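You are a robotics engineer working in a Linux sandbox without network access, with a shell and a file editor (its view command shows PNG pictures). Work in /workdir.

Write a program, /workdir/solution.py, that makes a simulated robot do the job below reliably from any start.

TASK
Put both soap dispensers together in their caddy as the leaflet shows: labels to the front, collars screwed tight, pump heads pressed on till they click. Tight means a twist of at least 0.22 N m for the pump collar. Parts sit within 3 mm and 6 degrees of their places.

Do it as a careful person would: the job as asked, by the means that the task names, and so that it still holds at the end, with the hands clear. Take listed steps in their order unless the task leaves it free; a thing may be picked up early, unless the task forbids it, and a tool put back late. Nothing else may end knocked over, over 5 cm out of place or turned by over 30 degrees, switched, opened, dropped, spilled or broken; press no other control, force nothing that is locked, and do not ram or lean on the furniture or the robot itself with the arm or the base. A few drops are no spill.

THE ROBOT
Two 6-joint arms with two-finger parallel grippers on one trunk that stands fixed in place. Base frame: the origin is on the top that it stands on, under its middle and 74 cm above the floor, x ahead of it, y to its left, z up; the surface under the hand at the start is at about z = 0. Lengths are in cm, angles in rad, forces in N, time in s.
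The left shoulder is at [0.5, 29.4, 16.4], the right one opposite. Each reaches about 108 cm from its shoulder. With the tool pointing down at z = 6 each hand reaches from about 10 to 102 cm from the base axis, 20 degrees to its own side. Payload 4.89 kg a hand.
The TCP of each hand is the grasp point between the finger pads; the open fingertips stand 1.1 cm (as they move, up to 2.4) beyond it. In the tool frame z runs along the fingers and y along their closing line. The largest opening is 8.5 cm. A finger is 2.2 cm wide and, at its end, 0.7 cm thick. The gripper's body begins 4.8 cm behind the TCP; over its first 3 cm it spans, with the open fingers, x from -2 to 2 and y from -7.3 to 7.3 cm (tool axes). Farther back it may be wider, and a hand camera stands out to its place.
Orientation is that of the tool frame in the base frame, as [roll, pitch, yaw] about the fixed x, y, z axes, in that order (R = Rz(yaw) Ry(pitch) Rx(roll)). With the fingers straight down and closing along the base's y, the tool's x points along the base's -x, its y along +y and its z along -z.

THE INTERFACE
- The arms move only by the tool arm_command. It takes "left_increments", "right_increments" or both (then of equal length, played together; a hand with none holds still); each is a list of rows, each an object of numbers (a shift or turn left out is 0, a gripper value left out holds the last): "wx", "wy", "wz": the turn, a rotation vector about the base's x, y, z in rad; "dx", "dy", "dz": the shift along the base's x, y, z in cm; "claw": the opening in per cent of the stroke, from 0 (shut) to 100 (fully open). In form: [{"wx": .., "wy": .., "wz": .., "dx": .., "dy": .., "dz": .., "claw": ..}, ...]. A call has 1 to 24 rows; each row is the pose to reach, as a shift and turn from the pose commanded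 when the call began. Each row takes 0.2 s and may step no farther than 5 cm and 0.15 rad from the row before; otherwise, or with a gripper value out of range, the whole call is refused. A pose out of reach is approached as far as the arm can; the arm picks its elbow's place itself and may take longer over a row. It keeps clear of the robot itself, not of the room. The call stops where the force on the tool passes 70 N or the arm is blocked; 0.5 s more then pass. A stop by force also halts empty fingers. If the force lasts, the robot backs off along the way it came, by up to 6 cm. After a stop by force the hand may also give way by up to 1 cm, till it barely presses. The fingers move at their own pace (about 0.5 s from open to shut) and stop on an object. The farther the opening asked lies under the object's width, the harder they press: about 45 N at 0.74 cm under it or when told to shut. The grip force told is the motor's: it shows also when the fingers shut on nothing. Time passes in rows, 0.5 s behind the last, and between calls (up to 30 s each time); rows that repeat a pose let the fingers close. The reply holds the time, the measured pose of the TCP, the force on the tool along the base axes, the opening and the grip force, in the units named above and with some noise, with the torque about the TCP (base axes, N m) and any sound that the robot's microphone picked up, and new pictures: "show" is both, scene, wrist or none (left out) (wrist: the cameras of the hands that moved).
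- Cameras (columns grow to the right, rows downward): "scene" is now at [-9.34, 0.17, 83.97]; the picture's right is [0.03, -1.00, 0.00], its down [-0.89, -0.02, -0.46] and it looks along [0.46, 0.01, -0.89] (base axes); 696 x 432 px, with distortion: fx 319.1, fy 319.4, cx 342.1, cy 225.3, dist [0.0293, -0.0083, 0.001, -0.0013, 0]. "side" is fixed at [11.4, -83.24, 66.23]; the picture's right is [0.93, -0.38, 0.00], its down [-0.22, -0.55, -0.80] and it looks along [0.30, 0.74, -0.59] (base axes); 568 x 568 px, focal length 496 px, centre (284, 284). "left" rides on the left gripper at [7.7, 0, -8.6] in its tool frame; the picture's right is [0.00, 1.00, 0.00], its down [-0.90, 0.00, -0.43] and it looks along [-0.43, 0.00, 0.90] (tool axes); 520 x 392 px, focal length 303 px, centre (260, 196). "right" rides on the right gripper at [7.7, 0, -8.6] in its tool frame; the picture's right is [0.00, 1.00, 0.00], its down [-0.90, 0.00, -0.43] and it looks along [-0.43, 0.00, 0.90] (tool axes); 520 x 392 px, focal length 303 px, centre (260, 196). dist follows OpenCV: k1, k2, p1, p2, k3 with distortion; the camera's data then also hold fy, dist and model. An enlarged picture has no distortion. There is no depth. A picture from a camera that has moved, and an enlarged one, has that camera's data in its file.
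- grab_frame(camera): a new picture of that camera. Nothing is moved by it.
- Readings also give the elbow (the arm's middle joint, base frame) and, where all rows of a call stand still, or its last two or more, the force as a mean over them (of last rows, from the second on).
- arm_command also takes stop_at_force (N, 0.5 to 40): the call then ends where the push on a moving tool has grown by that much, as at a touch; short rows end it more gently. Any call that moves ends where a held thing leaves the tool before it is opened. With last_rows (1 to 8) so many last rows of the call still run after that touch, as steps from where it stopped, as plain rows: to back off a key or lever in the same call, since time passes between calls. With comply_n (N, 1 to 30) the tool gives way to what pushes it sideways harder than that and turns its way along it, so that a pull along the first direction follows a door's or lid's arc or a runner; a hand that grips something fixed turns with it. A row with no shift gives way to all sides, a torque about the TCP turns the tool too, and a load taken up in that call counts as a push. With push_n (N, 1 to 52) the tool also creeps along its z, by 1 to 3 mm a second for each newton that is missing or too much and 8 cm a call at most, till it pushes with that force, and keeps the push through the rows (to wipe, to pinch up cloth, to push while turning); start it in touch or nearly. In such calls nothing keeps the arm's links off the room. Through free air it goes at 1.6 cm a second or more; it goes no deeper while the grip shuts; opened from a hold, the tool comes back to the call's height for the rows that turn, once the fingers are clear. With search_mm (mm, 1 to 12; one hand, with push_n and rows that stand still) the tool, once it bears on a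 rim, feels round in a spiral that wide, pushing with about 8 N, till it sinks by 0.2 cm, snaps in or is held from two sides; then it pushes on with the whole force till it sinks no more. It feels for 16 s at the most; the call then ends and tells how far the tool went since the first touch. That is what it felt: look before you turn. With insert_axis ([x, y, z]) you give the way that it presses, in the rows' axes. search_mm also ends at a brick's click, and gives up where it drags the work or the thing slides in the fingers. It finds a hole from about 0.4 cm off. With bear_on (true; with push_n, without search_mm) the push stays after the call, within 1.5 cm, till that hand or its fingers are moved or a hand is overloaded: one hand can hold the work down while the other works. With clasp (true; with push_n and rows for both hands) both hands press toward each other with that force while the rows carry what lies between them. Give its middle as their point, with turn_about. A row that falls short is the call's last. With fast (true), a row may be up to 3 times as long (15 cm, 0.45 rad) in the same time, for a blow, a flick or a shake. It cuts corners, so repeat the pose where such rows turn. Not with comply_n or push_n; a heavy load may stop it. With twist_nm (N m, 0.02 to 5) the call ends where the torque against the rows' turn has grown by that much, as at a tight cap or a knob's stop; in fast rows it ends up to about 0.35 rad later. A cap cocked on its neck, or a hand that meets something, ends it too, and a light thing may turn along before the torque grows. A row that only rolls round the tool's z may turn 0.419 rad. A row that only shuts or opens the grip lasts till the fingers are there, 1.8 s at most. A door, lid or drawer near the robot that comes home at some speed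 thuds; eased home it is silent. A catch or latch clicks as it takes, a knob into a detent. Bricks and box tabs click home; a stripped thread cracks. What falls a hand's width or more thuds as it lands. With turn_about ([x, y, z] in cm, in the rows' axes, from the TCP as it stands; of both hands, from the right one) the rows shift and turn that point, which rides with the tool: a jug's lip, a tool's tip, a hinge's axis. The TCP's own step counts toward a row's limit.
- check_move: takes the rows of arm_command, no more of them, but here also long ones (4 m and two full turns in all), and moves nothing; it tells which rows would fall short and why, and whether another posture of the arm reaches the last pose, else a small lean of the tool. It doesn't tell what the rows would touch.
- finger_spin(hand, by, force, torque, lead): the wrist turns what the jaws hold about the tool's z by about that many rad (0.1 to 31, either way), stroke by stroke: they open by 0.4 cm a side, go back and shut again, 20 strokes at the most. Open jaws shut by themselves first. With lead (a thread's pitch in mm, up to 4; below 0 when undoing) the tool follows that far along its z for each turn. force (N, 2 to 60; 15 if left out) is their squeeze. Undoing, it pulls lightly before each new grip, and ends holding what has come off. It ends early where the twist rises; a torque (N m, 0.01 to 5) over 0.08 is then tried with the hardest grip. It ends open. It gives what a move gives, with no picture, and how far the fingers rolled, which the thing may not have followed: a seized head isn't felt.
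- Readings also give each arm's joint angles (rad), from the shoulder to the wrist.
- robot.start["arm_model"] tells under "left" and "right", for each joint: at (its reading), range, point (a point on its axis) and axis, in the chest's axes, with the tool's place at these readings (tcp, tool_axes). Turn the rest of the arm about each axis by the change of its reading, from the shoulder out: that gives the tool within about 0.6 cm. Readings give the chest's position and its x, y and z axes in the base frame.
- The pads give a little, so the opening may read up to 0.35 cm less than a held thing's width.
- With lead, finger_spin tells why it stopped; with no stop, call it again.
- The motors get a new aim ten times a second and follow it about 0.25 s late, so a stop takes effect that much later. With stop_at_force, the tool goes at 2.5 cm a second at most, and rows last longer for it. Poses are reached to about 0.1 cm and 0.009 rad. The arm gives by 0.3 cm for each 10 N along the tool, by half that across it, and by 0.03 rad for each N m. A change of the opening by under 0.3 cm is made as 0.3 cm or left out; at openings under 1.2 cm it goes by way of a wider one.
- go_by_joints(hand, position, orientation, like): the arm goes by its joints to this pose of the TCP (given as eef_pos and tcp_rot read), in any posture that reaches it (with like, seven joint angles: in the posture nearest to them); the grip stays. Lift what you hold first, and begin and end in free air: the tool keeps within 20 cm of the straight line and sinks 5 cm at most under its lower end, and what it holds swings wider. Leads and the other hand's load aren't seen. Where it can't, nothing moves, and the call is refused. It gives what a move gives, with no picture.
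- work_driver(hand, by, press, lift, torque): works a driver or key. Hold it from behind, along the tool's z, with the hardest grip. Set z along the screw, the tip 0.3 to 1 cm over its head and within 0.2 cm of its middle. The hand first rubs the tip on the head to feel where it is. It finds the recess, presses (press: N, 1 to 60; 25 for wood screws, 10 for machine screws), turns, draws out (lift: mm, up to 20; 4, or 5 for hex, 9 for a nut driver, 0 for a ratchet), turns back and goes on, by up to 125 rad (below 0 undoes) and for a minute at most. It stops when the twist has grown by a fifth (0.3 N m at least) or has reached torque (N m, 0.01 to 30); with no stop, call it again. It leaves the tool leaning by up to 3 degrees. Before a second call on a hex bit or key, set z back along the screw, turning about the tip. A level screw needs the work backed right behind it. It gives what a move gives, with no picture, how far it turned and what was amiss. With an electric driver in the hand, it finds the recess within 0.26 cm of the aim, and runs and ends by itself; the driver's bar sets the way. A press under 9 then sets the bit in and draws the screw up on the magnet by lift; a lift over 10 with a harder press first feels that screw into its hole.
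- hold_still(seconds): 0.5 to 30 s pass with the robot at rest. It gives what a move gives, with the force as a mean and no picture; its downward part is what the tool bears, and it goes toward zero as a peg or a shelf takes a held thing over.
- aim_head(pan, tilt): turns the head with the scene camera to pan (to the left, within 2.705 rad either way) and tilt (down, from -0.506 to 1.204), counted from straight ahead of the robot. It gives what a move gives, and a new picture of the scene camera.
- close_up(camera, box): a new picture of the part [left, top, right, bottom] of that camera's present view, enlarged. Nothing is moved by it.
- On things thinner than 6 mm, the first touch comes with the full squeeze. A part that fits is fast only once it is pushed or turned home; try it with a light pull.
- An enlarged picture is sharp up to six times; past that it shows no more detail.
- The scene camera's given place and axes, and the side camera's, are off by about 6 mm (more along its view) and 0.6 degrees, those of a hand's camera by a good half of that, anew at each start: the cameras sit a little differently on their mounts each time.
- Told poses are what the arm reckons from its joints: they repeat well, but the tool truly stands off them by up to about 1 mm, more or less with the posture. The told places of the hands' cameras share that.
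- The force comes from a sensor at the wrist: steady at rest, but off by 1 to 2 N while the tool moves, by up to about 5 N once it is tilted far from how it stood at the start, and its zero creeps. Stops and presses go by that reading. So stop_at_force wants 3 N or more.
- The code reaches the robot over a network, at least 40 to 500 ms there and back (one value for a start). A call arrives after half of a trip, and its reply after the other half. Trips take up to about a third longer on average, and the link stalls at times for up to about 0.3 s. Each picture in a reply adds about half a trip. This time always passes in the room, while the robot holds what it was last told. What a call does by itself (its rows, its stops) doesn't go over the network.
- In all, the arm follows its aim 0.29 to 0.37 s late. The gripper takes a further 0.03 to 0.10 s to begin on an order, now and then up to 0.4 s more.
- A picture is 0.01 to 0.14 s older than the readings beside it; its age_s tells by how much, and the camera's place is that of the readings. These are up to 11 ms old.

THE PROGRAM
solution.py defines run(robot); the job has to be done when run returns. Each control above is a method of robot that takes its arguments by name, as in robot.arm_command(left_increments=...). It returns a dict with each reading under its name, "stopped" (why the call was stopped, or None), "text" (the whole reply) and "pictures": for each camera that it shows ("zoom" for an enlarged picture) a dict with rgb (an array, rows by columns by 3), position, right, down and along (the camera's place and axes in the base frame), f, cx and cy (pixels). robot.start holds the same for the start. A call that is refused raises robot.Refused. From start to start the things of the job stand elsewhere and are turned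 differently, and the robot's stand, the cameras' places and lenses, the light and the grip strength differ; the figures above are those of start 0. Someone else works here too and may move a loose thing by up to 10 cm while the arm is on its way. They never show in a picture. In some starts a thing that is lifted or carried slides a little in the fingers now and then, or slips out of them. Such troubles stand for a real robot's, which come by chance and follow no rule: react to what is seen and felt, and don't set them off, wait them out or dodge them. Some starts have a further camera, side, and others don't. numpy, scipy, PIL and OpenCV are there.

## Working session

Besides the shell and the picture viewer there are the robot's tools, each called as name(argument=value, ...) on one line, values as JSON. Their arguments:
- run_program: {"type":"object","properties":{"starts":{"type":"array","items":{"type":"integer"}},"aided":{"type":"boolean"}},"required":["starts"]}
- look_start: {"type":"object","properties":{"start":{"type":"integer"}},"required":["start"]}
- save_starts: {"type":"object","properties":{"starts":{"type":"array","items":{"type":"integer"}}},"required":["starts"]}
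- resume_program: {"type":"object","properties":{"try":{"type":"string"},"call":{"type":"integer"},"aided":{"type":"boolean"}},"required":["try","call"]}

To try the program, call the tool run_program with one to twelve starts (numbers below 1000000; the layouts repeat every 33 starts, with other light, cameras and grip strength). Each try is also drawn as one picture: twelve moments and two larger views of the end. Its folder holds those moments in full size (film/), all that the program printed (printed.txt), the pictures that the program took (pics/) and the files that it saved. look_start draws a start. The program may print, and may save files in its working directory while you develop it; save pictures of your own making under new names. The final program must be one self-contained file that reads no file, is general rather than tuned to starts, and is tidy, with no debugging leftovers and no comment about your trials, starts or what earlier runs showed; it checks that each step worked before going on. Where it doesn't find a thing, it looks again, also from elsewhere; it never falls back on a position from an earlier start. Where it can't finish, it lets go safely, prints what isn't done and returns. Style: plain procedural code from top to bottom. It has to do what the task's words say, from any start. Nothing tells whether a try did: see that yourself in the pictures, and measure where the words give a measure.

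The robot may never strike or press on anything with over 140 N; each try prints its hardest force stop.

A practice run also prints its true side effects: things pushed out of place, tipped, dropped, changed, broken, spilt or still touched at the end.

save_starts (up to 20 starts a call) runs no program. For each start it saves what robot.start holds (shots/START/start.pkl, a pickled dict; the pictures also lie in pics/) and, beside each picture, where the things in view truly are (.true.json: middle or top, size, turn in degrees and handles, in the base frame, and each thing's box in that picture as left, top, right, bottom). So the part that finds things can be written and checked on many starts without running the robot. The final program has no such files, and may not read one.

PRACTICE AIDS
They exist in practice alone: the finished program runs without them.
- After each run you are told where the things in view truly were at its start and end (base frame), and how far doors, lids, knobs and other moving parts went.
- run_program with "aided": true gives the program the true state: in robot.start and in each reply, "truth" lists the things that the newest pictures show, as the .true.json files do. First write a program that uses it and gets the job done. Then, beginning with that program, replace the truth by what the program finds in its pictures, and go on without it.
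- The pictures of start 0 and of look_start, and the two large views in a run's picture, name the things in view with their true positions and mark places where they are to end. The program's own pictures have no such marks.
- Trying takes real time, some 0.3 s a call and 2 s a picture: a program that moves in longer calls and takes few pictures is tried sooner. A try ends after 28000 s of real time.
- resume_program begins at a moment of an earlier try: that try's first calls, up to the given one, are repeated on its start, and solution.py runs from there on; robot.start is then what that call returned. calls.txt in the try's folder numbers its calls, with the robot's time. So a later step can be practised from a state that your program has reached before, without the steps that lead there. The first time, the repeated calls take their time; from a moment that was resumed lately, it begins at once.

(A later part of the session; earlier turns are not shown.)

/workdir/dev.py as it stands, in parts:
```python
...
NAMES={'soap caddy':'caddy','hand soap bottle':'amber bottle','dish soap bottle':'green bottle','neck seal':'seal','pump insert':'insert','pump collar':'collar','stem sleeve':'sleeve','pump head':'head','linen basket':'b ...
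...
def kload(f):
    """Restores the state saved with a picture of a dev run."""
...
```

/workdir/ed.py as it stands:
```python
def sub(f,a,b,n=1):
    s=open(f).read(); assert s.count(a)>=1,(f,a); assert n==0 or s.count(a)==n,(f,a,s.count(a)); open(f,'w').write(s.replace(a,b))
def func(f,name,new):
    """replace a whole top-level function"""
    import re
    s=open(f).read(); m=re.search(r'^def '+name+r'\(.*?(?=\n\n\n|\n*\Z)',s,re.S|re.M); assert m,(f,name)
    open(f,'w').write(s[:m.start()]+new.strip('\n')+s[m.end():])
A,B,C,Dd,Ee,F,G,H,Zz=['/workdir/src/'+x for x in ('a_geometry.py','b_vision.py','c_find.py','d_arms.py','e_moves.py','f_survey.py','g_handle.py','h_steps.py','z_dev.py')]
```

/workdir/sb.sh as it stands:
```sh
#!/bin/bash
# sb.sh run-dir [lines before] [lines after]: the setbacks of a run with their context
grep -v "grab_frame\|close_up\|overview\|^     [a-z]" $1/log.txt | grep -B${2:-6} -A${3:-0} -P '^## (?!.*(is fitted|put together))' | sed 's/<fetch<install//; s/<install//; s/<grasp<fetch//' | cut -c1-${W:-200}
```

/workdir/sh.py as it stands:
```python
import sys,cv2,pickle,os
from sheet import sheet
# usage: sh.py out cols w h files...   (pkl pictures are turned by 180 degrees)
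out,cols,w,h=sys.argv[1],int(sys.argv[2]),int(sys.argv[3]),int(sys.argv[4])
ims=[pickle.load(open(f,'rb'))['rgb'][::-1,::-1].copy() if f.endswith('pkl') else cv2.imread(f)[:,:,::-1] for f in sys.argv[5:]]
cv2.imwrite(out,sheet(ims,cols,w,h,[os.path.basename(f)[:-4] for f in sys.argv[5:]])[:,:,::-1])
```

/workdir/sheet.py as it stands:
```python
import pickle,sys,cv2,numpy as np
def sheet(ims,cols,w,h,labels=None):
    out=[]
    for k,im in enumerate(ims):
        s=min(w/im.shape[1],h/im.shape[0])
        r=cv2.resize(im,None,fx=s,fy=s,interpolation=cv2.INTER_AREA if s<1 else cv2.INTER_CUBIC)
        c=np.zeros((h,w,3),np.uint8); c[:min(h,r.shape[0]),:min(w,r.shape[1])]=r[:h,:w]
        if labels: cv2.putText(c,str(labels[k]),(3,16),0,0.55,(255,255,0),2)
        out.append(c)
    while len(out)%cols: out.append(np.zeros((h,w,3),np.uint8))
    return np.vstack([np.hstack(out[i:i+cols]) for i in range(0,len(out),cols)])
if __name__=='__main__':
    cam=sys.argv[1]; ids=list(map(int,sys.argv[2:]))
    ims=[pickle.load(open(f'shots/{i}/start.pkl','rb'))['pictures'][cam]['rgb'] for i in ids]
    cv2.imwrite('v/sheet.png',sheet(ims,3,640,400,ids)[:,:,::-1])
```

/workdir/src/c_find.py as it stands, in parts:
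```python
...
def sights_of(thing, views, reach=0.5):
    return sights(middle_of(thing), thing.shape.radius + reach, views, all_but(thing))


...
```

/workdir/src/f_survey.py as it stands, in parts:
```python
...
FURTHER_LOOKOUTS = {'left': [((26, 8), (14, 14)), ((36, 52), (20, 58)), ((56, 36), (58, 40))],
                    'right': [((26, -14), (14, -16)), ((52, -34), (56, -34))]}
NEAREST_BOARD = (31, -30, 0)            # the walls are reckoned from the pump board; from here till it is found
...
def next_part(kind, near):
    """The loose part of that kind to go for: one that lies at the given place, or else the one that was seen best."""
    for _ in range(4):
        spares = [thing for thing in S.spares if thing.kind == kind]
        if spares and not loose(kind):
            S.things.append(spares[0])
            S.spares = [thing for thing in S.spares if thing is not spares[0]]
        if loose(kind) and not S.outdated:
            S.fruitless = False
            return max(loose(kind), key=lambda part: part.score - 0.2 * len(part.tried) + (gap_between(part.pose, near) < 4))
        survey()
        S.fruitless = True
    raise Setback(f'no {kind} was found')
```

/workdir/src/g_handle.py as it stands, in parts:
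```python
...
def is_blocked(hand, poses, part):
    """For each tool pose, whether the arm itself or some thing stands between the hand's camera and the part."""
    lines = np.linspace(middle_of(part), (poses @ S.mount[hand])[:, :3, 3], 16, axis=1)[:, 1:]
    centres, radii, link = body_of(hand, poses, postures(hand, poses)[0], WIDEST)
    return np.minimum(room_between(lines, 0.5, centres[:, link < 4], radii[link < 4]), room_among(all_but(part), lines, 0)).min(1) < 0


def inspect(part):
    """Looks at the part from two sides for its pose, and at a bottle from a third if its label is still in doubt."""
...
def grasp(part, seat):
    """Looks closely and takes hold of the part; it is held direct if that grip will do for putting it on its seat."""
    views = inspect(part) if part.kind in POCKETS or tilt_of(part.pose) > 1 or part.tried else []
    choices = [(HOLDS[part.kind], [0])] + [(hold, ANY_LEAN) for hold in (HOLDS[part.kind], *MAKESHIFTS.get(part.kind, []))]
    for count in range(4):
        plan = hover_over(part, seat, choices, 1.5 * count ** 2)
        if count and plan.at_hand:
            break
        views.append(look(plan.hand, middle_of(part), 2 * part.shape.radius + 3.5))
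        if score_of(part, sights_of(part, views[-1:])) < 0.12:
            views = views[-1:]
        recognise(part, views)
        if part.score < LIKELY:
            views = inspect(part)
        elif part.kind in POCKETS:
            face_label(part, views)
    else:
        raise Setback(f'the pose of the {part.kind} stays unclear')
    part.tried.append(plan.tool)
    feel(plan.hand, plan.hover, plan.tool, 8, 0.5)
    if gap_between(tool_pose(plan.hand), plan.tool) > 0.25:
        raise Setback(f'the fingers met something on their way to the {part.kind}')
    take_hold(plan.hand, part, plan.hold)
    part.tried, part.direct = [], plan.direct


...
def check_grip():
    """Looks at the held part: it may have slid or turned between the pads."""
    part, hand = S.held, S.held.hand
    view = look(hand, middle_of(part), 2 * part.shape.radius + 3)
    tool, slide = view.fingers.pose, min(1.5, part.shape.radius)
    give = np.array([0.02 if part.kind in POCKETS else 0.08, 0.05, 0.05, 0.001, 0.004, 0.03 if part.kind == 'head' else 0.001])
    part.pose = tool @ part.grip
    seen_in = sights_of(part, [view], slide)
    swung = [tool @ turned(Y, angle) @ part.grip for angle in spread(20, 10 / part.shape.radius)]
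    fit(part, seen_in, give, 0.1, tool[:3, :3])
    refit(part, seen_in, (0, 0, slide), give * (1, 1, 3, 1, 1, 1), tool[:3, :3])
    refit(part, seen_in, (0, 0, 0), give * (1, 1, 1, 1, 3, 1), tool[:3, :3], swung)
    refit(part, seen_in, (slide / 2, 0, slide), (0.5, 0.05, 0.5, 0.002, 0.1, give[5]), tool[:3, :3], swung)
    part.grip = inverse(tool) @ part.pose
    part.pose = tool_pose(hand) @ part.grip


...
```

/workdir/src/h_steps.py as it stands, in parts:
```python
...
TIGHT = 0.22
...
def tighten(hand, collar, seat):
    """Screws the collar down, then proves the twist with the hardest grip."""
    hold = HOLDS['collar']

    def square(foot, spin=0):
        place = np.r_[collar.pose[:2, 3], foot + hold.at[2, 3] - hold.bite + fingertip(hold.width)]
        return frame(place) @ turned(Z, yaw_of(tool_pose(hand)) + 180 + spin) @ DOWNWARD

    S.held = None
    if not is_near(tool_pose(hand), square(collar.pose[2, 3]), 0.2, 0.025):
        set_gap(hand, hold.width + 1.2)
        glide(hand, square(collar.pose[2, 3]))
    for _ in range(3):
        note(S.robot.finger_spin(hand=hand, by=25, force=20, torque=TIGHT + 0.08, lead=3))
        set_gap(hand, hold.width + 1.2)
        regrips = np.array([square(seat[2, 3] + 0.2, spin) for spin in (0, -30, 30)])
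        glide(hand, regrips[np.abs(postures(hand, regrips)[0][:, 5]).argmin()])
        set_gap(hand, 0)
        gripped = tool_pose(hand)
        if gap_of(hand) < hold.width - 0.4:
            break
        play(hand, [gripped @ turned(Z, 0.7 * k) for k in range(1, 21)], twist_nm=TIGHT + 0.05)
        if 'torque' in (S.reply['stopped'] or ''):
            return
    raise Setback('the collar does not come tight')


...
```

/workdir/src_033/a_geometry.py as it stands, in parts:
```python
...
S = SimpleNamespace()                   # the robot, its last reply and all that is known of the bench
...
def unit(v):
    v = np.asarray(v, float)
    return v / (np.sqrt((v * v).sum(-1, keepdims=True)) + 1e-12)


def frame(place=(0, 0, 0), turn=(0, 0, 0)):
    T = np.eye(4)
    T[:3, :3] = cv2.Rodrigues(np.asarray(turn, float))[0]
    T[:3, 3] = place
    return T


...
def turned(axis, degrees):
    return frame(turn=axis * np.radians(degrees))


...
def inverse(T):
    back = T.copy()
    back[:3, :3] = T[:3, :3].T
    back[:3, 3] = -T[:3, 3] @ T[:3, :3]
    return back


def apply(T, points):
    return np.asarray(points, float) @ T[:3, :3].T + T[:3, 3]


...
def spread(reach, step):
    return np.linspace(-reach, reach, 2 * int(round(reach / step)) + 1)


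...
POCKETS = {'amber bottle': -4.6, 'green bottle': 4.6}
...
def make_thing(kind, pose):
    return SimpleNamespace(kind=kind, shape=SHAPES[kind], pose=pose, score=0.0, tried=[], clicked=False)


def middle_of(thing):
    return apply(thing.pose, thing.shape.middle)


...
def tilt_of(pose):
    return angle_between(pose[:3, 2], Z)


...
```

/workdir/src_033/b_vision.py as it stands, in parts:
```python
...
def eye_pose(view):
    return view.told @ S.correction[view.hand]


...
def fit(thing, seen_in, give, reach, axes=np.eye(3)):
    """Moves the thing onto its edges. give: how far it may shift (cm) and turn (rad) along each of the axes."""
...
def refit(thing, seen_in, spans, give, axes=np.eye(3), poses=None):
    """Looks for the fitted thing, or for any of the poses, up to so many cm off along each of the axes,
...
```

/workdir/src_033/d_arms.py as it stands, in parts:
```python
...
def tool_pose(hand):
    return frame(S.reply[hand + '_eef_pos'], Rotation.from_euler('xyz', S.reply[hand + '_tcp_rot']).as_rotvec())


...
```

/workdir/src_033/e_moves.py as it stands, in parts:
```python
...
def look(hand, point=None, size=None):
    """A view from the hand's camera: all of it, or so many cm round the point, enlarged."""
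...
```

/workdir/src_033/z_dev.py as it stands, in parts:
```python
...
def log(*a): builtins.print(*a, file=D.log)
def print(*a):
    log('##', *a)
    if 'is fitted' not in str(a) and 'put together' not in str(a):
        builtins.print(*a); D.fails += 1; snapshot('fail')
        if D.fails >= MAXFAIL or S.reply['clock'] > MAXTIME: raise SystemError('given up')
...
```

```bash
cd /workdir && python sh.py v/a.png 3 520 392 runs/034_start374/d/0375_rec* runs/034_start374/d/0347_rec* $(ls runs/034_start364/d/*seat_seal* | head -2) $(ls runs/034_start364/d/*grip_seal* | sed -n '2p;4p'); cat > t_turn.py <<'E'
import glob,re,numpy as np
out=[]
for d in sorted(glob.glob('runs/02[5-8]_start*')+glob.glob('runs/03[04-9]_start*')):
    try: L=open(d+'/log.txt').read()
    except: continue
    if L.count('collar is fitted')<2: continue
    y=[int(x) for x in re.findall(r'\n    caddy \[.*?yaw(-?\d+) ',L)]
    g=max(int(x) for x in re.findall(r'tighten.* g(\d+) ',L))
    out.append((int((y[0]-y[-1]+180)%360-180),g,L.count("'by': 25"),d[5:]))
print(sorted(o[0] for o in out)); print(sorted(out)[-10:])
print([ (g, round(np.mean([o[0] for o in out if g<=o[1]<g+6]),1)) for g in range(14,48,6) if any(g<=o[1]<g+6 for o in out)])
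E
python t_turn.py; W=190 ./sb.sh runs/034_start364 34 | grep -v "^     "
```

```text
[-3, -1, -1, -1, -1, -1, -1, -1, 0, 0, 0, 0, 0, 0, 0, 0, 0, 0, 0, 0, 0, 0, 0, 0, 0, 0, 0, 0, 0, 0, 0, 0, 0, 0, 0, 1, 1, 1, 1, 1, 1, 1, 1, 1, 1, 1, 2, 2, 2, 3, 5, 6, 8, 9, 9]
[(1, 44, 4, '030_start358'), (2, 40, 4, '030_start346'), (2, 42, 4, '034_start371'), (2, 43, 4, '030_start354'), (3, 33, 4, '034_start377'), (5, 35, 4, '028_start321'), (6, 34, 3, '028_start314'), (8, 42, 4, '028_start297'), (9, 39, 4, '025_start220'), (9, 44, 4, '034_start379')]
[(20, np.float64(0.2)), (26, np.float64(0.0)), (32, np.float64(0.9)), (38, np.float64(2.1)), (44, np.float64(3.3))]
    plan 3 left cost1.6 gap4.2 directTrue nearTrue p[44.87 37.93  2.57] z[-0.72 -0.   -0.69] y[-0.  1. -0.]
148 242s L feel<grasp n14 {'stop_at_force': 8} p[44.92 37.93  2.56] tilt46 yaw-0 gap4.15 g0 F[-2.3 -0.3  1.1]  
149 243s L set_gap<take_hold n1  p[44.92 37.92  2.55] tilt47 yaw0 gap2.73 g21 F[-2.5 -0.1  1. ]  
150 244s L glide<rise<lift<fetch n1  p[44.91 37.92  3.51] tilt47 yaw0 gap2.73 g20 F[-2.  -0.1  0.7]  
151 245s L glide<lift n2  p[47.79 37.95  6.3 ] tilt47 yaw0 gap2.73 g21 F[-2.4  0.   0.7]  
153 249s L travel<reach_one<put_on n14  p[35.08  6.88 21.76] tilt0 yaw-36 gap2.67 g21 F[-0.2 -0.1  0. ]  
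    grip [ 0.32 -0.01  2.16] axis [ 0.02 -0.   -1.  ] seal 0.29 at[34.82  7.07 19.6 ] tilt1.2 yaw-30 err[-0.29  0.17  0.5 ] truetilt7 dyaw-22
    caddy [-0.02  0.01] caddy 0.49 at[33.9   9.85 -0.  ] tilt0.0 yaw-180 err[-0.1  -0.15 -0.  ] truetilt0 dyaw0
    seat True [0.49, 0.41] caddy 0.26 at[33.9   9.85 -0.  ] tilt0.0 yaw-180 err[-0.1  -0.15 -0.  ] truetilt0 dyaw0 green bottle 0.39 at[33.88  5.23  0.8 ] tilt0.0 yaw-180 err[-0.03 -0.17 -0.
157 252s L glide<put_on n2  p[34.16  5.   16.94] tilt1 yaw-35 gap2.67 g20 F[-0.1 -0.3  0.6]  
158 253s L glide<put_on n1  p[34.24  5.07 14.97] tilt1 yaw-35 gap2.67 g20 F[-0.4 -0.6  0.2]  
159 255s L feel<put_on n10 {'stop_at_force': 5} p[34.19  4.97 14.78] tilt1 yaw-35 gap2.67 g21 F[-0.8 -0.5  0.7] STOP stopped in row 6 (left hand): touch 
    grip [ 0.32 -0.02  2.15] axis [ 0.02 -0.   -1.  ] seal 0.33 at[33.88  5.15 12.63] tilt0.1 yaw-30 err[-0.22  0.15  0.53] truetilt7 dyaw-23
161 256s L glide<rise<put_on n1  p[34.14  5.01 16.22] tilt1 yaw-35 gap2.67 g20 F[ 0.  -0.2 -0.2]  
163 258s L travel<reach_one<put_on n4  p[33.02  3.41 21.27] tilt1 yaw-36 gap2.67 g20 F[-0.1  0.2  0.2]  
    grip [ 0.32 -0.01  2.16] axis [ 0.02 -0.   -1.  ] seal 0.22 at[32.71  3.62 19.12] tilt0.4 yaw-30 err[-0.29  0.11  0.52] truetilt6 dyaw-23
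    caddy [-0.01 -0.04] caddy 0.39 at[33.89  9.81 -0.  ] tilt0.0 yaw180 err[-0.11 -0.19 -0.  ] truetilt0 dyaw-0
    seat True [0.39, 0.45] caddy 0.26 at[33.89  9.81 -0.  ] tilt0.0 yaw180 err[-0.11 -0.19 -0.  ] truetilt0 dyaw-0 green bottle 0.39 at[33.86  5.27  0.8 ] tilt0.0 yaw180 err[-0.04 -0.13 -0.0
167 261s L glide<put_on n2  p[34.18  5.11 16.98] tilt1 yaw-35 gap2.67 g20 F[-0.4 -0.3  0. ]  
168 262s L glide<put_on n1  p[34.21  5.11 14.93] tilt1 yaw-36 gap2.67 g21 F[ 0.  -0.3  0.3]  
169 263s L feel<put_on n10 {'stop_at_force': 5} p[34.08  5.02 14.75] tilt1 yaw-35 gap2.67 g21 F[-0.2 -0.3  1.1] STOP stopped in row 6 (left hand): touch 
    grip [ 0.31 -0.02  2.17] axis [ 0.02 -0.   -1.  ] seal 0.35 at[33.77  5.21 12.59] tilt0.2 yaw-30 err[-0.23  0.1   0.49] truetilt6 dyaw-23
171 281s L put_on n2 {'push_n': 9, 'search_mm': 3, 'insert_axis': [0, 0, -1]} p[34.    5.28 14.32] tilt2 yaw-33 gap2.67 g20 F[-1.4  1.1  8.8]  the left tool went since the first touch: [-0.1
172 282s L glide<rise<put_on n1  p[33.98  5.29 15.9 ] tilt2 yaw-34 gap2.67 g20 F[-0.1 -0.7  0. ]  
174 284s L travel<reach_one<put_on n4  p[33.01  3.5  21.27] tilt1 yaw-36 gap2.67 g20 F[0.3 0.  0.3]  
    grip [ 0.31 -0.03  2.14] axis [ 0.02 -0.   -1.  ] seal 0.17 at[32.69  3.68 19.13] tilt0.2 yaw-30 err[-0.3   0.08  0.53] truetilt9 dyaw-23
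    caddy [0.02 0.03] caddy 0.44 at[33.91  9.84 -0.  ] tilt0.0 yaw-180 err[-0.09 -0.16 -0.  ] truetilt0 dyaw0
    seat True [0.44, 0.42] caddy 0.26 at[33.91  9.84 -0.  ] tilt0.0 yaw-180 err[-0.09 -0.16 -0.  ] truetilt0 dyaw0 green bottle 0.39 at[33.95  5.23  0.8 ] tilt0.0 yaw-180 err[-0.05 -0.17 -0.
178 287s L glide<put_on n2  p[34.22  4.98 16.98] tilt1 yaw-35 gap2.67 g20 F[-0.5 -0.4  0.5]  
179 288s L glide<put_on n1  p[34.25  5.05 14.88] tilt1 yaw-35 gap2.67 g20 F[-0.4 -0.4  0.6]  
180 290s L feel<put_on n10 {'stop_at_force': 5} p[34.28  5.06 14.69] tilt1 yaw-36 gap2.67 g21 F[-0.6 -0.4  1.1] STOP stopped in row 6 (left hand): touch 
    grip [ 0.33 -0.02  2.12] axis [ 0.02 -0.   -1.  ] seal 0.35 at[33.96  5.25 12.58] tilt0.1 yaw-30 err[-0.24  0.15  0.48] truetilt9 dyaw-23
182 308s L put_on n2 {'push_n': 9, 'search_mm': 3, 'insert_axis': [0, 0, -1]} p[34.12  5.07 14.4 ] tilt1 yaw-36 gap2.65 g20 F[-0.9  1.1  5.8]  the left tool went since the first touch: [-0.1
183 309s L glide<rise<put_on n1  p[34.08  5.09 15.96] tilt1 yaw-36 gap2.65 g20 F[-1.1 -0.7  0.3]  
## 309 s: the seal does not go onto its seat
```

View /workdir/v/a.png

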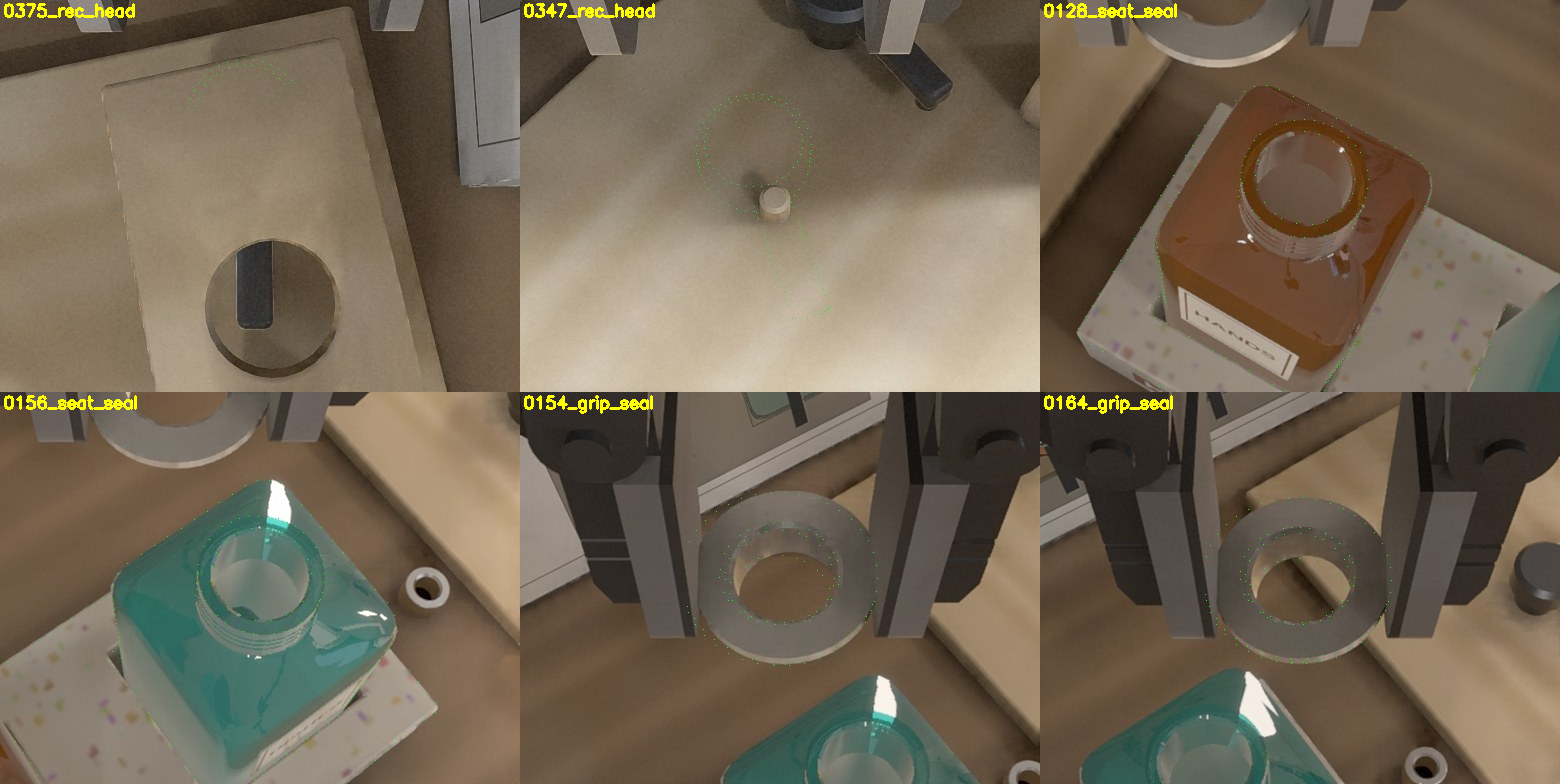

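```bash
cd /workdir && sed -n '/^13[5-9] /,/^148 /p' runs/034_start364/log.txt | grep "recog\|plan" | cut -c1-170; grep -A22 "does not go onto" runs/034_start364/log.txt | cut -c1-170 | grep -v "close_up\|caddy"; cat > t_x.py <<'E'
import sys; sys.path.insert(0,'/workdir')
from dev import *
for n in ('0154','0160','0164','0170'):
    v=kload(f'runs/034_start364/k/{n}.pkl'); p=S.held; tool=v.fingers.pose
    c=min((x for x in v.truth if x['name']=='neck seal'),key=lambda x:np.linalg.norm(middle_of(p)-x['centre']))
    seen=sights_of(p,[v],1.5); ray=unit(middle_of(p)-eye_pose(v)[:3,3])
    print(n,'true in tool',apply(inverse(tool),c['centre']),'est',apply(inverse(tool),middle_of(p)))
    for d in (-0.3,0,0.3,0.6,0.9):
        t=make_thing('seal',frame(d*ray)@p.pose); s=fit(t,seen,(0.3,0.1,0.3,0.05,0.1,0.001),0.1,tool[:3,:3])
        t2=make_thing('seal',frame(d*ray)@p.pose); s2=fit(t2,seen,(0.5,0.05,0.5,0.002,0.1,0.001),0.167,tool[:3,:3])
        print('  ',d,round(s,2),apply(inverse(tool),middle_of(t)),(inverse(tool)@t.pose)[:3,2],'|',round(s2,2),apply(inverse(tool),middle_of(t2)),(inverse(tool)@t2.pose)[:3,2])
E
OPENBLAS_NUM_THREADS=1 python t_x.py
```

```text
    recognise seal 0.33 at[42.94 37.96  0.72] tilt42.6 yaw-4 err[ 0.01 -0.16  0.12] truetilt44 dyaw-24
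    plan 3 left cost1.8 gap4.2 directTrue nearFalse p[44.72 37.79  2.67] z[-0.67  0.07 -0.74] y[ 0.1  1.  -0. ]
    recognise seal 0.36 at[42.95 37.93  0.74] tilt46.4 yaw8 err[ 0.04 -0.17  0.12] truetilt44 dyaw-12
    plan 3 left cost1.6 gap4.2 directTrue nearTrue p[44.87 37.93  2.57] z[-0.72 -0.   -0.69] y[-0.  1. -0.]
## 309 s: the seal does not go onto its seat
184 310s L back_off n3  p[34.2   5.06 22.  ] tilt1 yaw-36 gap2.65 g20 F[-0.5  0.  -0.3]  
186 312s L travel<reach_one<put_on<install n2  p[35.5   6.69 21.14] tilt1 yaw-35 gap2.65 g20 F[-0.5 -0.6  0.2]  
    grip [ 0.03 -0.06  2.39] axis [ 0.15 -0.   -0.99] seal 0.37 at[35.4   6.68 18.75] tilt7.3 yaw-30 err[-0.04 -0.09  0.15] truetilt10 dyaw-24
190 314s L glide<put_on<install n2  p[34.43  5.01 17.17] tilt9 yaw-35 gap2.65 g20 F[-0.1  0.1  0.6]  
191 315s L glide<put_on<install n1  p[34.28  5.07 15.17] tilt8 yaw-36 gap2.65 g20 F[-0.6 -0.1  1. ]  
192 318s L feel<put_on<install n10 {'stop_at_force': 5} p[34.41  5.04 14.34] tilt9 yaw-35 gap2.65 g20 F[-0.8  0.1  1. ] STOP stopped in row 10 (left hand): touch 
193 319s L glide<rise<put_on<install n1  p[34.42  5.04 16.45] tilt9 yaw-35 gap2.65 g21 F[-0.1 -0.4  0.1]  
195 321s L travel<reach_one<put_on<install n4  p[35.55  6.71 21.42] tilt8 yaw-35 gap2.65 g20 F[-0.1 -0.5  0.7]  
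    grip [ 0.03 -0.06  2.39] axis [ 0.15 -0.   -0.99] seal 0.38 at[35.2   6.86 19.06] tilt0.2 yaw-30 err[-0.1  -0.04  0.16] truetilt5 dyaw-25
199 324s L glide<put_on<install n2  p[34.34  5.03 17.24] tilt8 yaw-36 gap2.65 g20 F[-0.1 -0.2  0.9]  
200 325s L glide<put_on<install n1  p[34.38  5.02 15.09] tilt8 yaw-36 gap2.65 g20 F[-0.6 -0.1  0.4]  
201 327s L feel<put_on<install n10 {'stop_at_force': 5} p[34.39  5.05 14.32] tilt8 yaw-36 gap2.65 g21 F[-0.2  0.4  1. ] STOP stopped in row 10 (left hand): touch 
0154 true in tool [0.006 0.071 2.308] est [0.055 0.073 2.322]
   -0.3 0.37 [ 0.264 -0.047  1.878] [ 0.027  0.049 -0.998] | 0.29 [ 0.285 -0.006  1.835] [ 0.027 -0.004 -1.   ]
   0 0.44 [ 0.066 -0.076  2.164] [ 0.068  0.046 -0.997] | 0.29 [ 0.281 -0.008  1.84 ] [ 0.026 -0.004 -1.   ]
   0.3 0.26 [-0.109 -0.034  2.475] [ 0.082 -0.009 -0.997] | 0.29 [ 0.002 -0.027  2.267] [ 0.078 -0.004 -0.997]
   0.6 0.23 [-0.112 -0.029  2.536] [ 0.049 -0.014 -0.999] | 0.26 [-0.149 -0.028  2.532] [ 0.093 -0.004 -0.996]
   0.9 0.17 [-0.259 -0.005  2.773] [ 0.071 -0.037 -0.997] | 0.21 [-0.206 -0.023  2.624] [ 0.1   -0.004 -0.995]
0160 true in tool [ 0.042 -0.022  2.308] est [ 0.325 -0.022  1.784]
   -0.3 0.36 [ 0.361 -0.04   1.728] [ 0.003  0.029 -1.   ] | 0.36 [ 0.22  -0.031  1.909] [ 0.042 -0.004 -0.999]
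   0 0.38 [ 0.232 -0.056  1.911] [ 0.032  0.041 -0.999] | 0.36 [ 0.15  -0.044  2.018] [ 0.057 -0.004 -0.998]
   0.3 0.35 [ 0.063 -0.084  2.154] [ 0.075  0.069 -0.995] | 0.31 [ 0.08  -0.054  2.128] [ 0.074 -0.004 -0.997]
   0.6 0.34 [ 0.047 -0.085  2.176] [ 0.079  0.07  -0.994] | 0.31 [ 0.066 -0.055  2.15 ] [ 0.078 -0.004 -0.997]
   0.9 0.26 [-0.062 -0.093  2.318] [ 0.087  0.031 -0.996] | 0.28 [-0.032 -0.078  2.275] [ 0.077 -0.004 -0.997]
0164 true in tool [0.017 0.084 2.294] est [0.327 0.004 1.777]
   -0.3 0.22 [ 0.381 -0.019  1.692] [-0.003 -0.004 -1.   ] | 0.22 [ 0.351 -0.011  1.727] [ 0.009 -0.005 -1.   ]
   0 0.27 [ 0.134 -0.063  2.054] [ 0.055  0.036 -0.998] | 0.24 [ 0.234 -0.023  1.886] [ 0.039 -0.005 -0.999]
   0.3 0.29 [ 0.048 -0.083  2.181] [ 0.074  0.066 -0.995] | 0.21 [ 0.038 -0.054  2.181] [ 0.093 -0.004 -0.996]
   0.6 0.29 [ 0.034 -0.083  2.201] [ 0.077  0.065 -0.995] | 0.21 [ 0.027 -0.056  2.2  ] [ 0.095 -0.004 -0.995]
   0.9 0.29 [ 0.016 -0.083  2.228] [ 0.082  0.065 -0.995] | 0.22 [ 0.008 -0.059  2.23 ] [ 0.1   -0.004 -0.995]
0170 true in tool [0.036 0.048 2.248] est [0.3   0.012 1.757]
   -0.3 0.35 [ 0.304 -0.017  1.779] [ 0.028  0.003 -1.   ] | 0.36 [ 0.225 -0.026  1.896] [ 0.044 -0.004 -0.999]
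   0 0.36 [ 0.241 -0.026  1.873] [ 0.044 -0.003 -0.999] | 0.36 [ 0.206 -0.028  1.923] [ 0.048 -0.004 -0.999]
   0.3 0.41 [ 0.063 -0.084  2.156] [ 0.075  0.066 -0.995] | 0.36 [ 0.124 -0.041  2.053] [ 0.067 -0.004 -0.998]
   0.6 0.4 [ 0.037 -0.083  2.191] [ 0.082  0.063 -0.995] | 0.31 [ 0.065 -0.049  2.145] [ 0.081 -0.004 -0.997]
   0.9 0.4 [ 0.02  -0.079  2.216] [ 0.088  0.054 -0.995] | 0.31 [ 0.044 -0.051  2.178] [ 0.084 -0.004 -0.996]
```

```bash
cd /workdir && cat > t_g2.py <<'E'
import sys,re; sys.path.insert(0,'/workdir')
import dev
from dev import *
kind=sys.argv[1]; out=[]
for d in sorted(glob.glob('runs/02[5-8]_start*')+glob.glob('runs/03[04-9]_start*')):
    try: L=open(d+'/log.txt').read().split('\n')
    except: continue
    for a,b in zip(L,L[1:]):
        m=re.match(r'(\d+) [LR] close_up look<check_grip',a); n=re.match(r'\s+grip .*\] '+kind,b)
        if m and n and os.path.exists(f'{d}/k/{int(m[1]):04d}.pkl'):
            v=kload(f'{d}/k/{int(m[1]):04d}.pkl'); p=S.held; p.hand=v.hand; p.grip=inverse(v.fingers.pose)@p.pose
            dev.look=lambda *a:v; dev.tool_pose=lambda h:v.fingers.pose
            c=min((x for x in v.truth if NAMES.get(x['name'])==p.kind),key=lambda x:np.linalg.norm(middle_of(p)-x['centre']))
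            e0=np.linalg.norm(middle_of(p)-c['centre']); check_grip()
            out.append((round(np.linalg.norm(middle_of(p)-c['centre']),2),round(e0,2),round(p.score,2),round(tilt_of(p.pose)),c['tilt'] or 0,d[5:],m[1]))
e=np.array([o[0] for o in out]); print(len(e),'mean',e.mean().round(3),'>0.25:',(e>0.25).sum(),'tilt err',np.mean([abs(o[3]-o[4]) for o in out]).round(2))
for o in sorted(out)[-9:]: print(*o)
E
export OPENBLAS_NUM_THREADS=1; python t_g2.py seal
cat > p2.py <<'E'
from ed import *
sub(G,'''    fit(part, seen_in, give, 0.1, tool[:3, :3])
''','''    fit(part, seen_in, give, 0.1, tool[:3, :3])
    if part.kind == 'seal':                     # its thin flange can sit cocked
        refit(part, seen_in, (0, 0, 0), (*give[:3], 0.05, 0.05, give[5]), tool[:3, :3])
''')
sub(G,'''        if count and plan.at_hand:
            break
        views.append(look(plan.hand, middle_of(part), 2 * part.shape.radius + 3.5))
''','''        is_hidden = is_blocked(plan.hand, plan.hover[None], part)[0]
        if (count and plan.at_hand) or (is_hidden and views):
            break
        if is_hidden:
            views = inspect(part)
            continue
        views.append(look(plan.hand, middle_of(part), 2 * part.shape.radius + 3.5))
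''')
sub(F,'''            S.fruitless = False
''','')
sub(G,'''    part.tried, part.direct = [], plan.direct
''','''    part.tried, part.direct, S.fruitless = [], plan.direct, False
''')
sub(F,'''                    'right': [((26, -14), (14, -16)), ((52, -34), (56, -34))]}''','''                    'right': [((26, -14), (14, -16)), ((20, -6), (42, -6)), ((22, -24), (42, -26)), ((52, -34), (56, -34))]}''')
sub(H,"torque=TIGHT + 0.08","torque=TIGHT + 0.04")
E
python p2.py; python t_g2.py seal
```

```text
146 mean 0.142 >0.25: 11 tilt err 1.07
0.46 0.44 0.41 0 3 028_start328 193
0.48 0.46 0.45 0 3 028_start328 203
0.5 0.5 0.28 0 3 028_start328 197
0.54 0.49 0.31 20 10 034_start364 187
0.55 0.53 0.34 0 9 034_start364 181
0.57 0.56 0.35 0 6 034_start364 170
0.59 0.6 0.34 0 7 034_start364 160
0.61 0.6 0.17 0 9 034_start364 175
0.61 0.61 0.23 0 6 034_start364 164
146 mean 0.141 >0.25: 11 tilt err 0.84
0.44 0.49 0.42 5 10 034_start364 187
0.46 0.44 0.41 0 3 028_start328 193
0.48 0.46 0.45 0 3 028_start328 203
0.5 0.5 0.28 0 3 028_start328 197
0.55 0.53 0.34 0 9 034_start364 181
0.57 0.56 0.35 0 6 034_start364 170
0.59 0.6 0.34 0 7 034_start364 160
0.6 0.6 0.23 2 9 034_start364 175
0.61 0.61 0.23 0 6 034_start364 164
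```

```bash
cd /workdir && cat > p3.py <<'E'
from ed import *
func(G,'check_grip','''def check_grip():
    """Looks at the held part: it may have slid or turned between the pads, and a seal's thin flange may sit cocked."""
    part, hand = S.held, S.held.hand
    view = look(hand, middle_of(part), 2 * part.shape.radius + 3)
    tool, slide = view.fingers.pose, min(1.5, part.shape.radius)
    shift = (0.02 if part.kind in POCKETS else 0.08, 0.05, 0.05)
    cock, spin = 0.05 if part.kind == 'seal' else 0.002, 0.03 if part.kind == 'head' else 0.001
    part.pose = tool @ part.grip
    seen_in, axes = sights_of(part, [view], slide), tool[:3, :3]
    swung = [tool @ turned(Y, angle) @ part.grip for angle in spread(20, 10 / part.shape.radius)]
    fit(part, seen_in, (*shift, 0.001, 0.004, spin), 0.1, axes)
    if part.kind == 'seal':
        refit(part, seen_in, (0, 0, 0), (*shift, cock, cock, spin), axes)
    refit(part, seen_in, (0, 0, slide), (*shift[:2], 0.15, 0.001, 0.004, spin), axes)
    refit(part, seen_in, (0, 0, 0), (*shift, 0.001, 0.012, spin), axes, swung)
    refit(part, seen_in, (slide / 2, 0, slide), (0.5, 0.05, 0.5, cock, 0.1, spin), axes, swung)
    part.grip = inverse(tool) @ part.pose
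    part.pose = tool_pose(hand) @ part.grip
''')
E
python p3.py; export OPENBLAS_NUM_THREADS=1; python t_g2.py seal; sed -n '/^18[5-9] /,/^205 /p' runs/028_start328/log.txt | grep -v "close_up\|caddy \[" | cut -c1-170; W=170 ./sb.sh runs/034_start363 9 3 | head -30
```

```text
146 mean 0.141 >0.25: 12 tilt err 0.89
0.44 0.44 0.2 0 12 028_start328 208
0.44 0.49 0.42 5 10 034_start364 187
0.46 0.44 0.41 0 3 028_start328 193
0.48 0.46 0.45 0 3 028_start328 203
0.5 0.5 0.28 0 3 028_start328 197
0.55 0.53 0.34 0 9 034_start364 181
0.59 0.6 0.34 0 7 034_start364 160
0.6 0.6 0.23 2 9 034_start364 175
0.61 0.61 0.23 0 6 034_start364 164
186 305s L travel<reach_one<put_on<install n9  p[33.19  3.14 21.8 ] tilt0 yaw-2 gap2.67 g18 F[ 0.3  0.5 -0.5]  
    grip [0.37 0.08 2.36] axis [-0.05  0.   -1.  ] seal 0.28 at[32.84  3.24 19.44] tilt2.6 yaw-32 err[-0.35  0.14  0.34] truetilt1 dyaw63
    seat True [0.36, 0.41] caddy 0.46 at[33.26  5.74 -0.  ] tilt0.0 yaw178 err[-0.14  0.14 -0.  ] truetilt0 dyaw0 green bottle 0.39 at[33.11  1.15  0.8 ] tilt0.0 yaw178 e
190 308s L glide<put_on<install n2  p[33.37  1.06 17.22] tilt3 yaw-2 gap2.67 g19 F[-0.5 -0.2  0.6]  
191 309s L glide<put_on<install n1  p[33.36  1.06 15.17] tilt3 yaw-2 gap2.67 g19 F[-0.4  0.   0. ]  
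192 311s L feel<put_on<install n10 {'stop_at_force': 5} p[33.36  1.05 14.77] tilt3 yaw-2 gap2.67 g19 F[-0.8  0.2  0.5] STOP stopped in row 6 (left hand): touch 
    grip [0.37 0.1  2.36] axis [-0.05  0.   -1.  ] seal 0.41 at[33.11  1.18 12.4 ] tilt0.3 yaw-32 err[-0.29  0.17  0.3 ] truetilt3 dyaw64
194 313s L glide<rise<put_on<install n1  p[33.37  1.06 16.46] tilt3 yaw-2 gap2.67 g19 F[-0.6  0.2 -0.4]  
196 315s L travel<reach_one<put_on<install n4  p[33.42  3.05 21.52] tilt3 yaw-1 gap2.67 g18 F[ 0.1 -0.3 -0.2]  
    grip [0.35 0.1  2.37] axis [-0.05  0.   -1.  ] seal 0.28 at[33.18  3.14 19.13] tilt0.4 yaw-31 err[-0.32  0.15  0.33] truetilt3 dyaw64
    seat True [0.34, 0.42] caddy 0.46 at[33.25  5.73 -0.  ] tilt0.0 yaw178 err[-0.15  0.13 -0.  ] truetilt0 dyaw0 green bottle 0.39 at[33.09  1.14  0.8 ] tilt0.0 yaw178 e
200 318s L glide<put_on<install n2  p[33.23  1.04 17.15] tilt3 yaw-2 gap2.67 g18 F[-0.3  0.5  0.3]  
201 319s L glide<put_on<install n1  p[33.34  1.   15.15] tilt3 yaw-2 gap2.67 g18 F[-0.4 -0.1  0.4]  
202 321s L feel<put_on<install n10 {'stop_at_force': 5} p[33.41  1.08 14.78] tilt3 yaw-2 gap2.67 g19 F[0.  0.1 1.3] STOP stopped in row 7 (left hand): touch 
    grip [0.36 0.1  2.37] axis [-0.05  0.   -1.  ] seal 0.45 at[33.16  1.21 12.4 ] tilt0.3 yaw-32 err[-0.34  0.11  0.3 ] truetilt3 dyaw63
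204 339s L put_on<install n2 {'push_n': 9, 'search_mm': 3, 'insert_axis': [0, 0, -1]} p[33.15  0.98 14.39] tilt2 yaw-2 gap2.67 g17 F[-0.8  1.5  6.8]  the left tool went s
205 340s L glide<rise<put_on<install n1  p[33.1   1.   16.14] tilt2 yaw-2 gap2.67 g16 F[-0.7  0.7 -0.8]  
## 238 s: the seal is fitted (amber bottle)
===== install [('seal', 'green bottle')] call 136 cpu 89 real 573
138 243s L travel<hover_over n13  p[30.43 33.94  9.67] tilt0 yaw90 gap4.24 g0 F[-0.8  0.5  0.4]  
    plan 3 left cost0.7 gap4.2 directTrue nearFalse p[30.45 33.93  3.65] z[ 0. -0. -1.] y[-1.  0. -0.]
    recognise seal 0.60 at[30.48 33.99  1.  ] tilt0.0 yaw2 err[ 0.08 -0.01  0.  ] truetilt0 dyaw-133
141 245s L travel<hover_over n2  p[30.48 33.96  9.53] tilt0 yaw92 gap4.24 g0 F[-1.   0.4 -0.4]  
    plan 3 left cost-0.1 gap4.2 directTrue nearTrue p[30.48 33.99  3.65] z[-0.  0. -1.] y[-1.   -0.03  0.  ]
142 249s L feel<grasp n14 {'stop_at_force': 8} p[30.56 33.96  3.79] tilt0 yaw92 gap4.24 g0 F[-1.7 -0.7  0.1]  
143 250s L set_gap<take_hold n1  p[30.55 33.96  3.78] tilt0 yaw92 gap2.24 g0 F[-1.4 -0.9  0.1]  
## 250 s: the fingers missed the seal
144 252s L back_off n3  p[30.5  33.96  9.75] tilt0 yaw92 gap2.24 g0 F[-0.8 -0.8 -1.4]  
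146 253s L travel<reach_one<inspect<grasp n3  p[30.55 31.87 13.48] tilt1 yaw90 gap8.51 g0 F[-1.4 -0.5 -0.5]  
149 259s L travel<reach_one<inspect<grasp n20  p[32.58 34.54 13.44] tilt10 yaw-50 gap8.51 g0 F[-1.3  0.5 -0.4]  
150 261s L travel<reach_one<inspect<grasp n7  p[33.22 35.38 13.3 ] tilt14 yaw-91 gap8.51 g0 F[-0.3  0.5 -0.8]  
    recognise seal 0.09 at[29.33 34.96  1.91] tilt60.9 yaw87 err[-1.72  7.51  0.7 ] truetilt0 dyaw-59
## 261 s: the seal is not where it was seen
    spare sleeve 0.17 at[ 36.59 -28.9    1.74] tilt83.4 yaw-148 err[15.27 -3.49  1.21] truetilt0 dyaw-66
    spare sleeve 0.15 at[ 45.48 -44.41   0.9 ] tilt97.3 yaw-90 err[ 24.66 -18.11   0.22] truetilt0 dyaw-8
    cpu 109 corr {'left': array([ 0.08,  0.21,  0.52, -0.21,  0.18,  0.12]), 'right': array([ 0.08, -0.22,  0.24, -0.06, -0.05,  0.19])}
```

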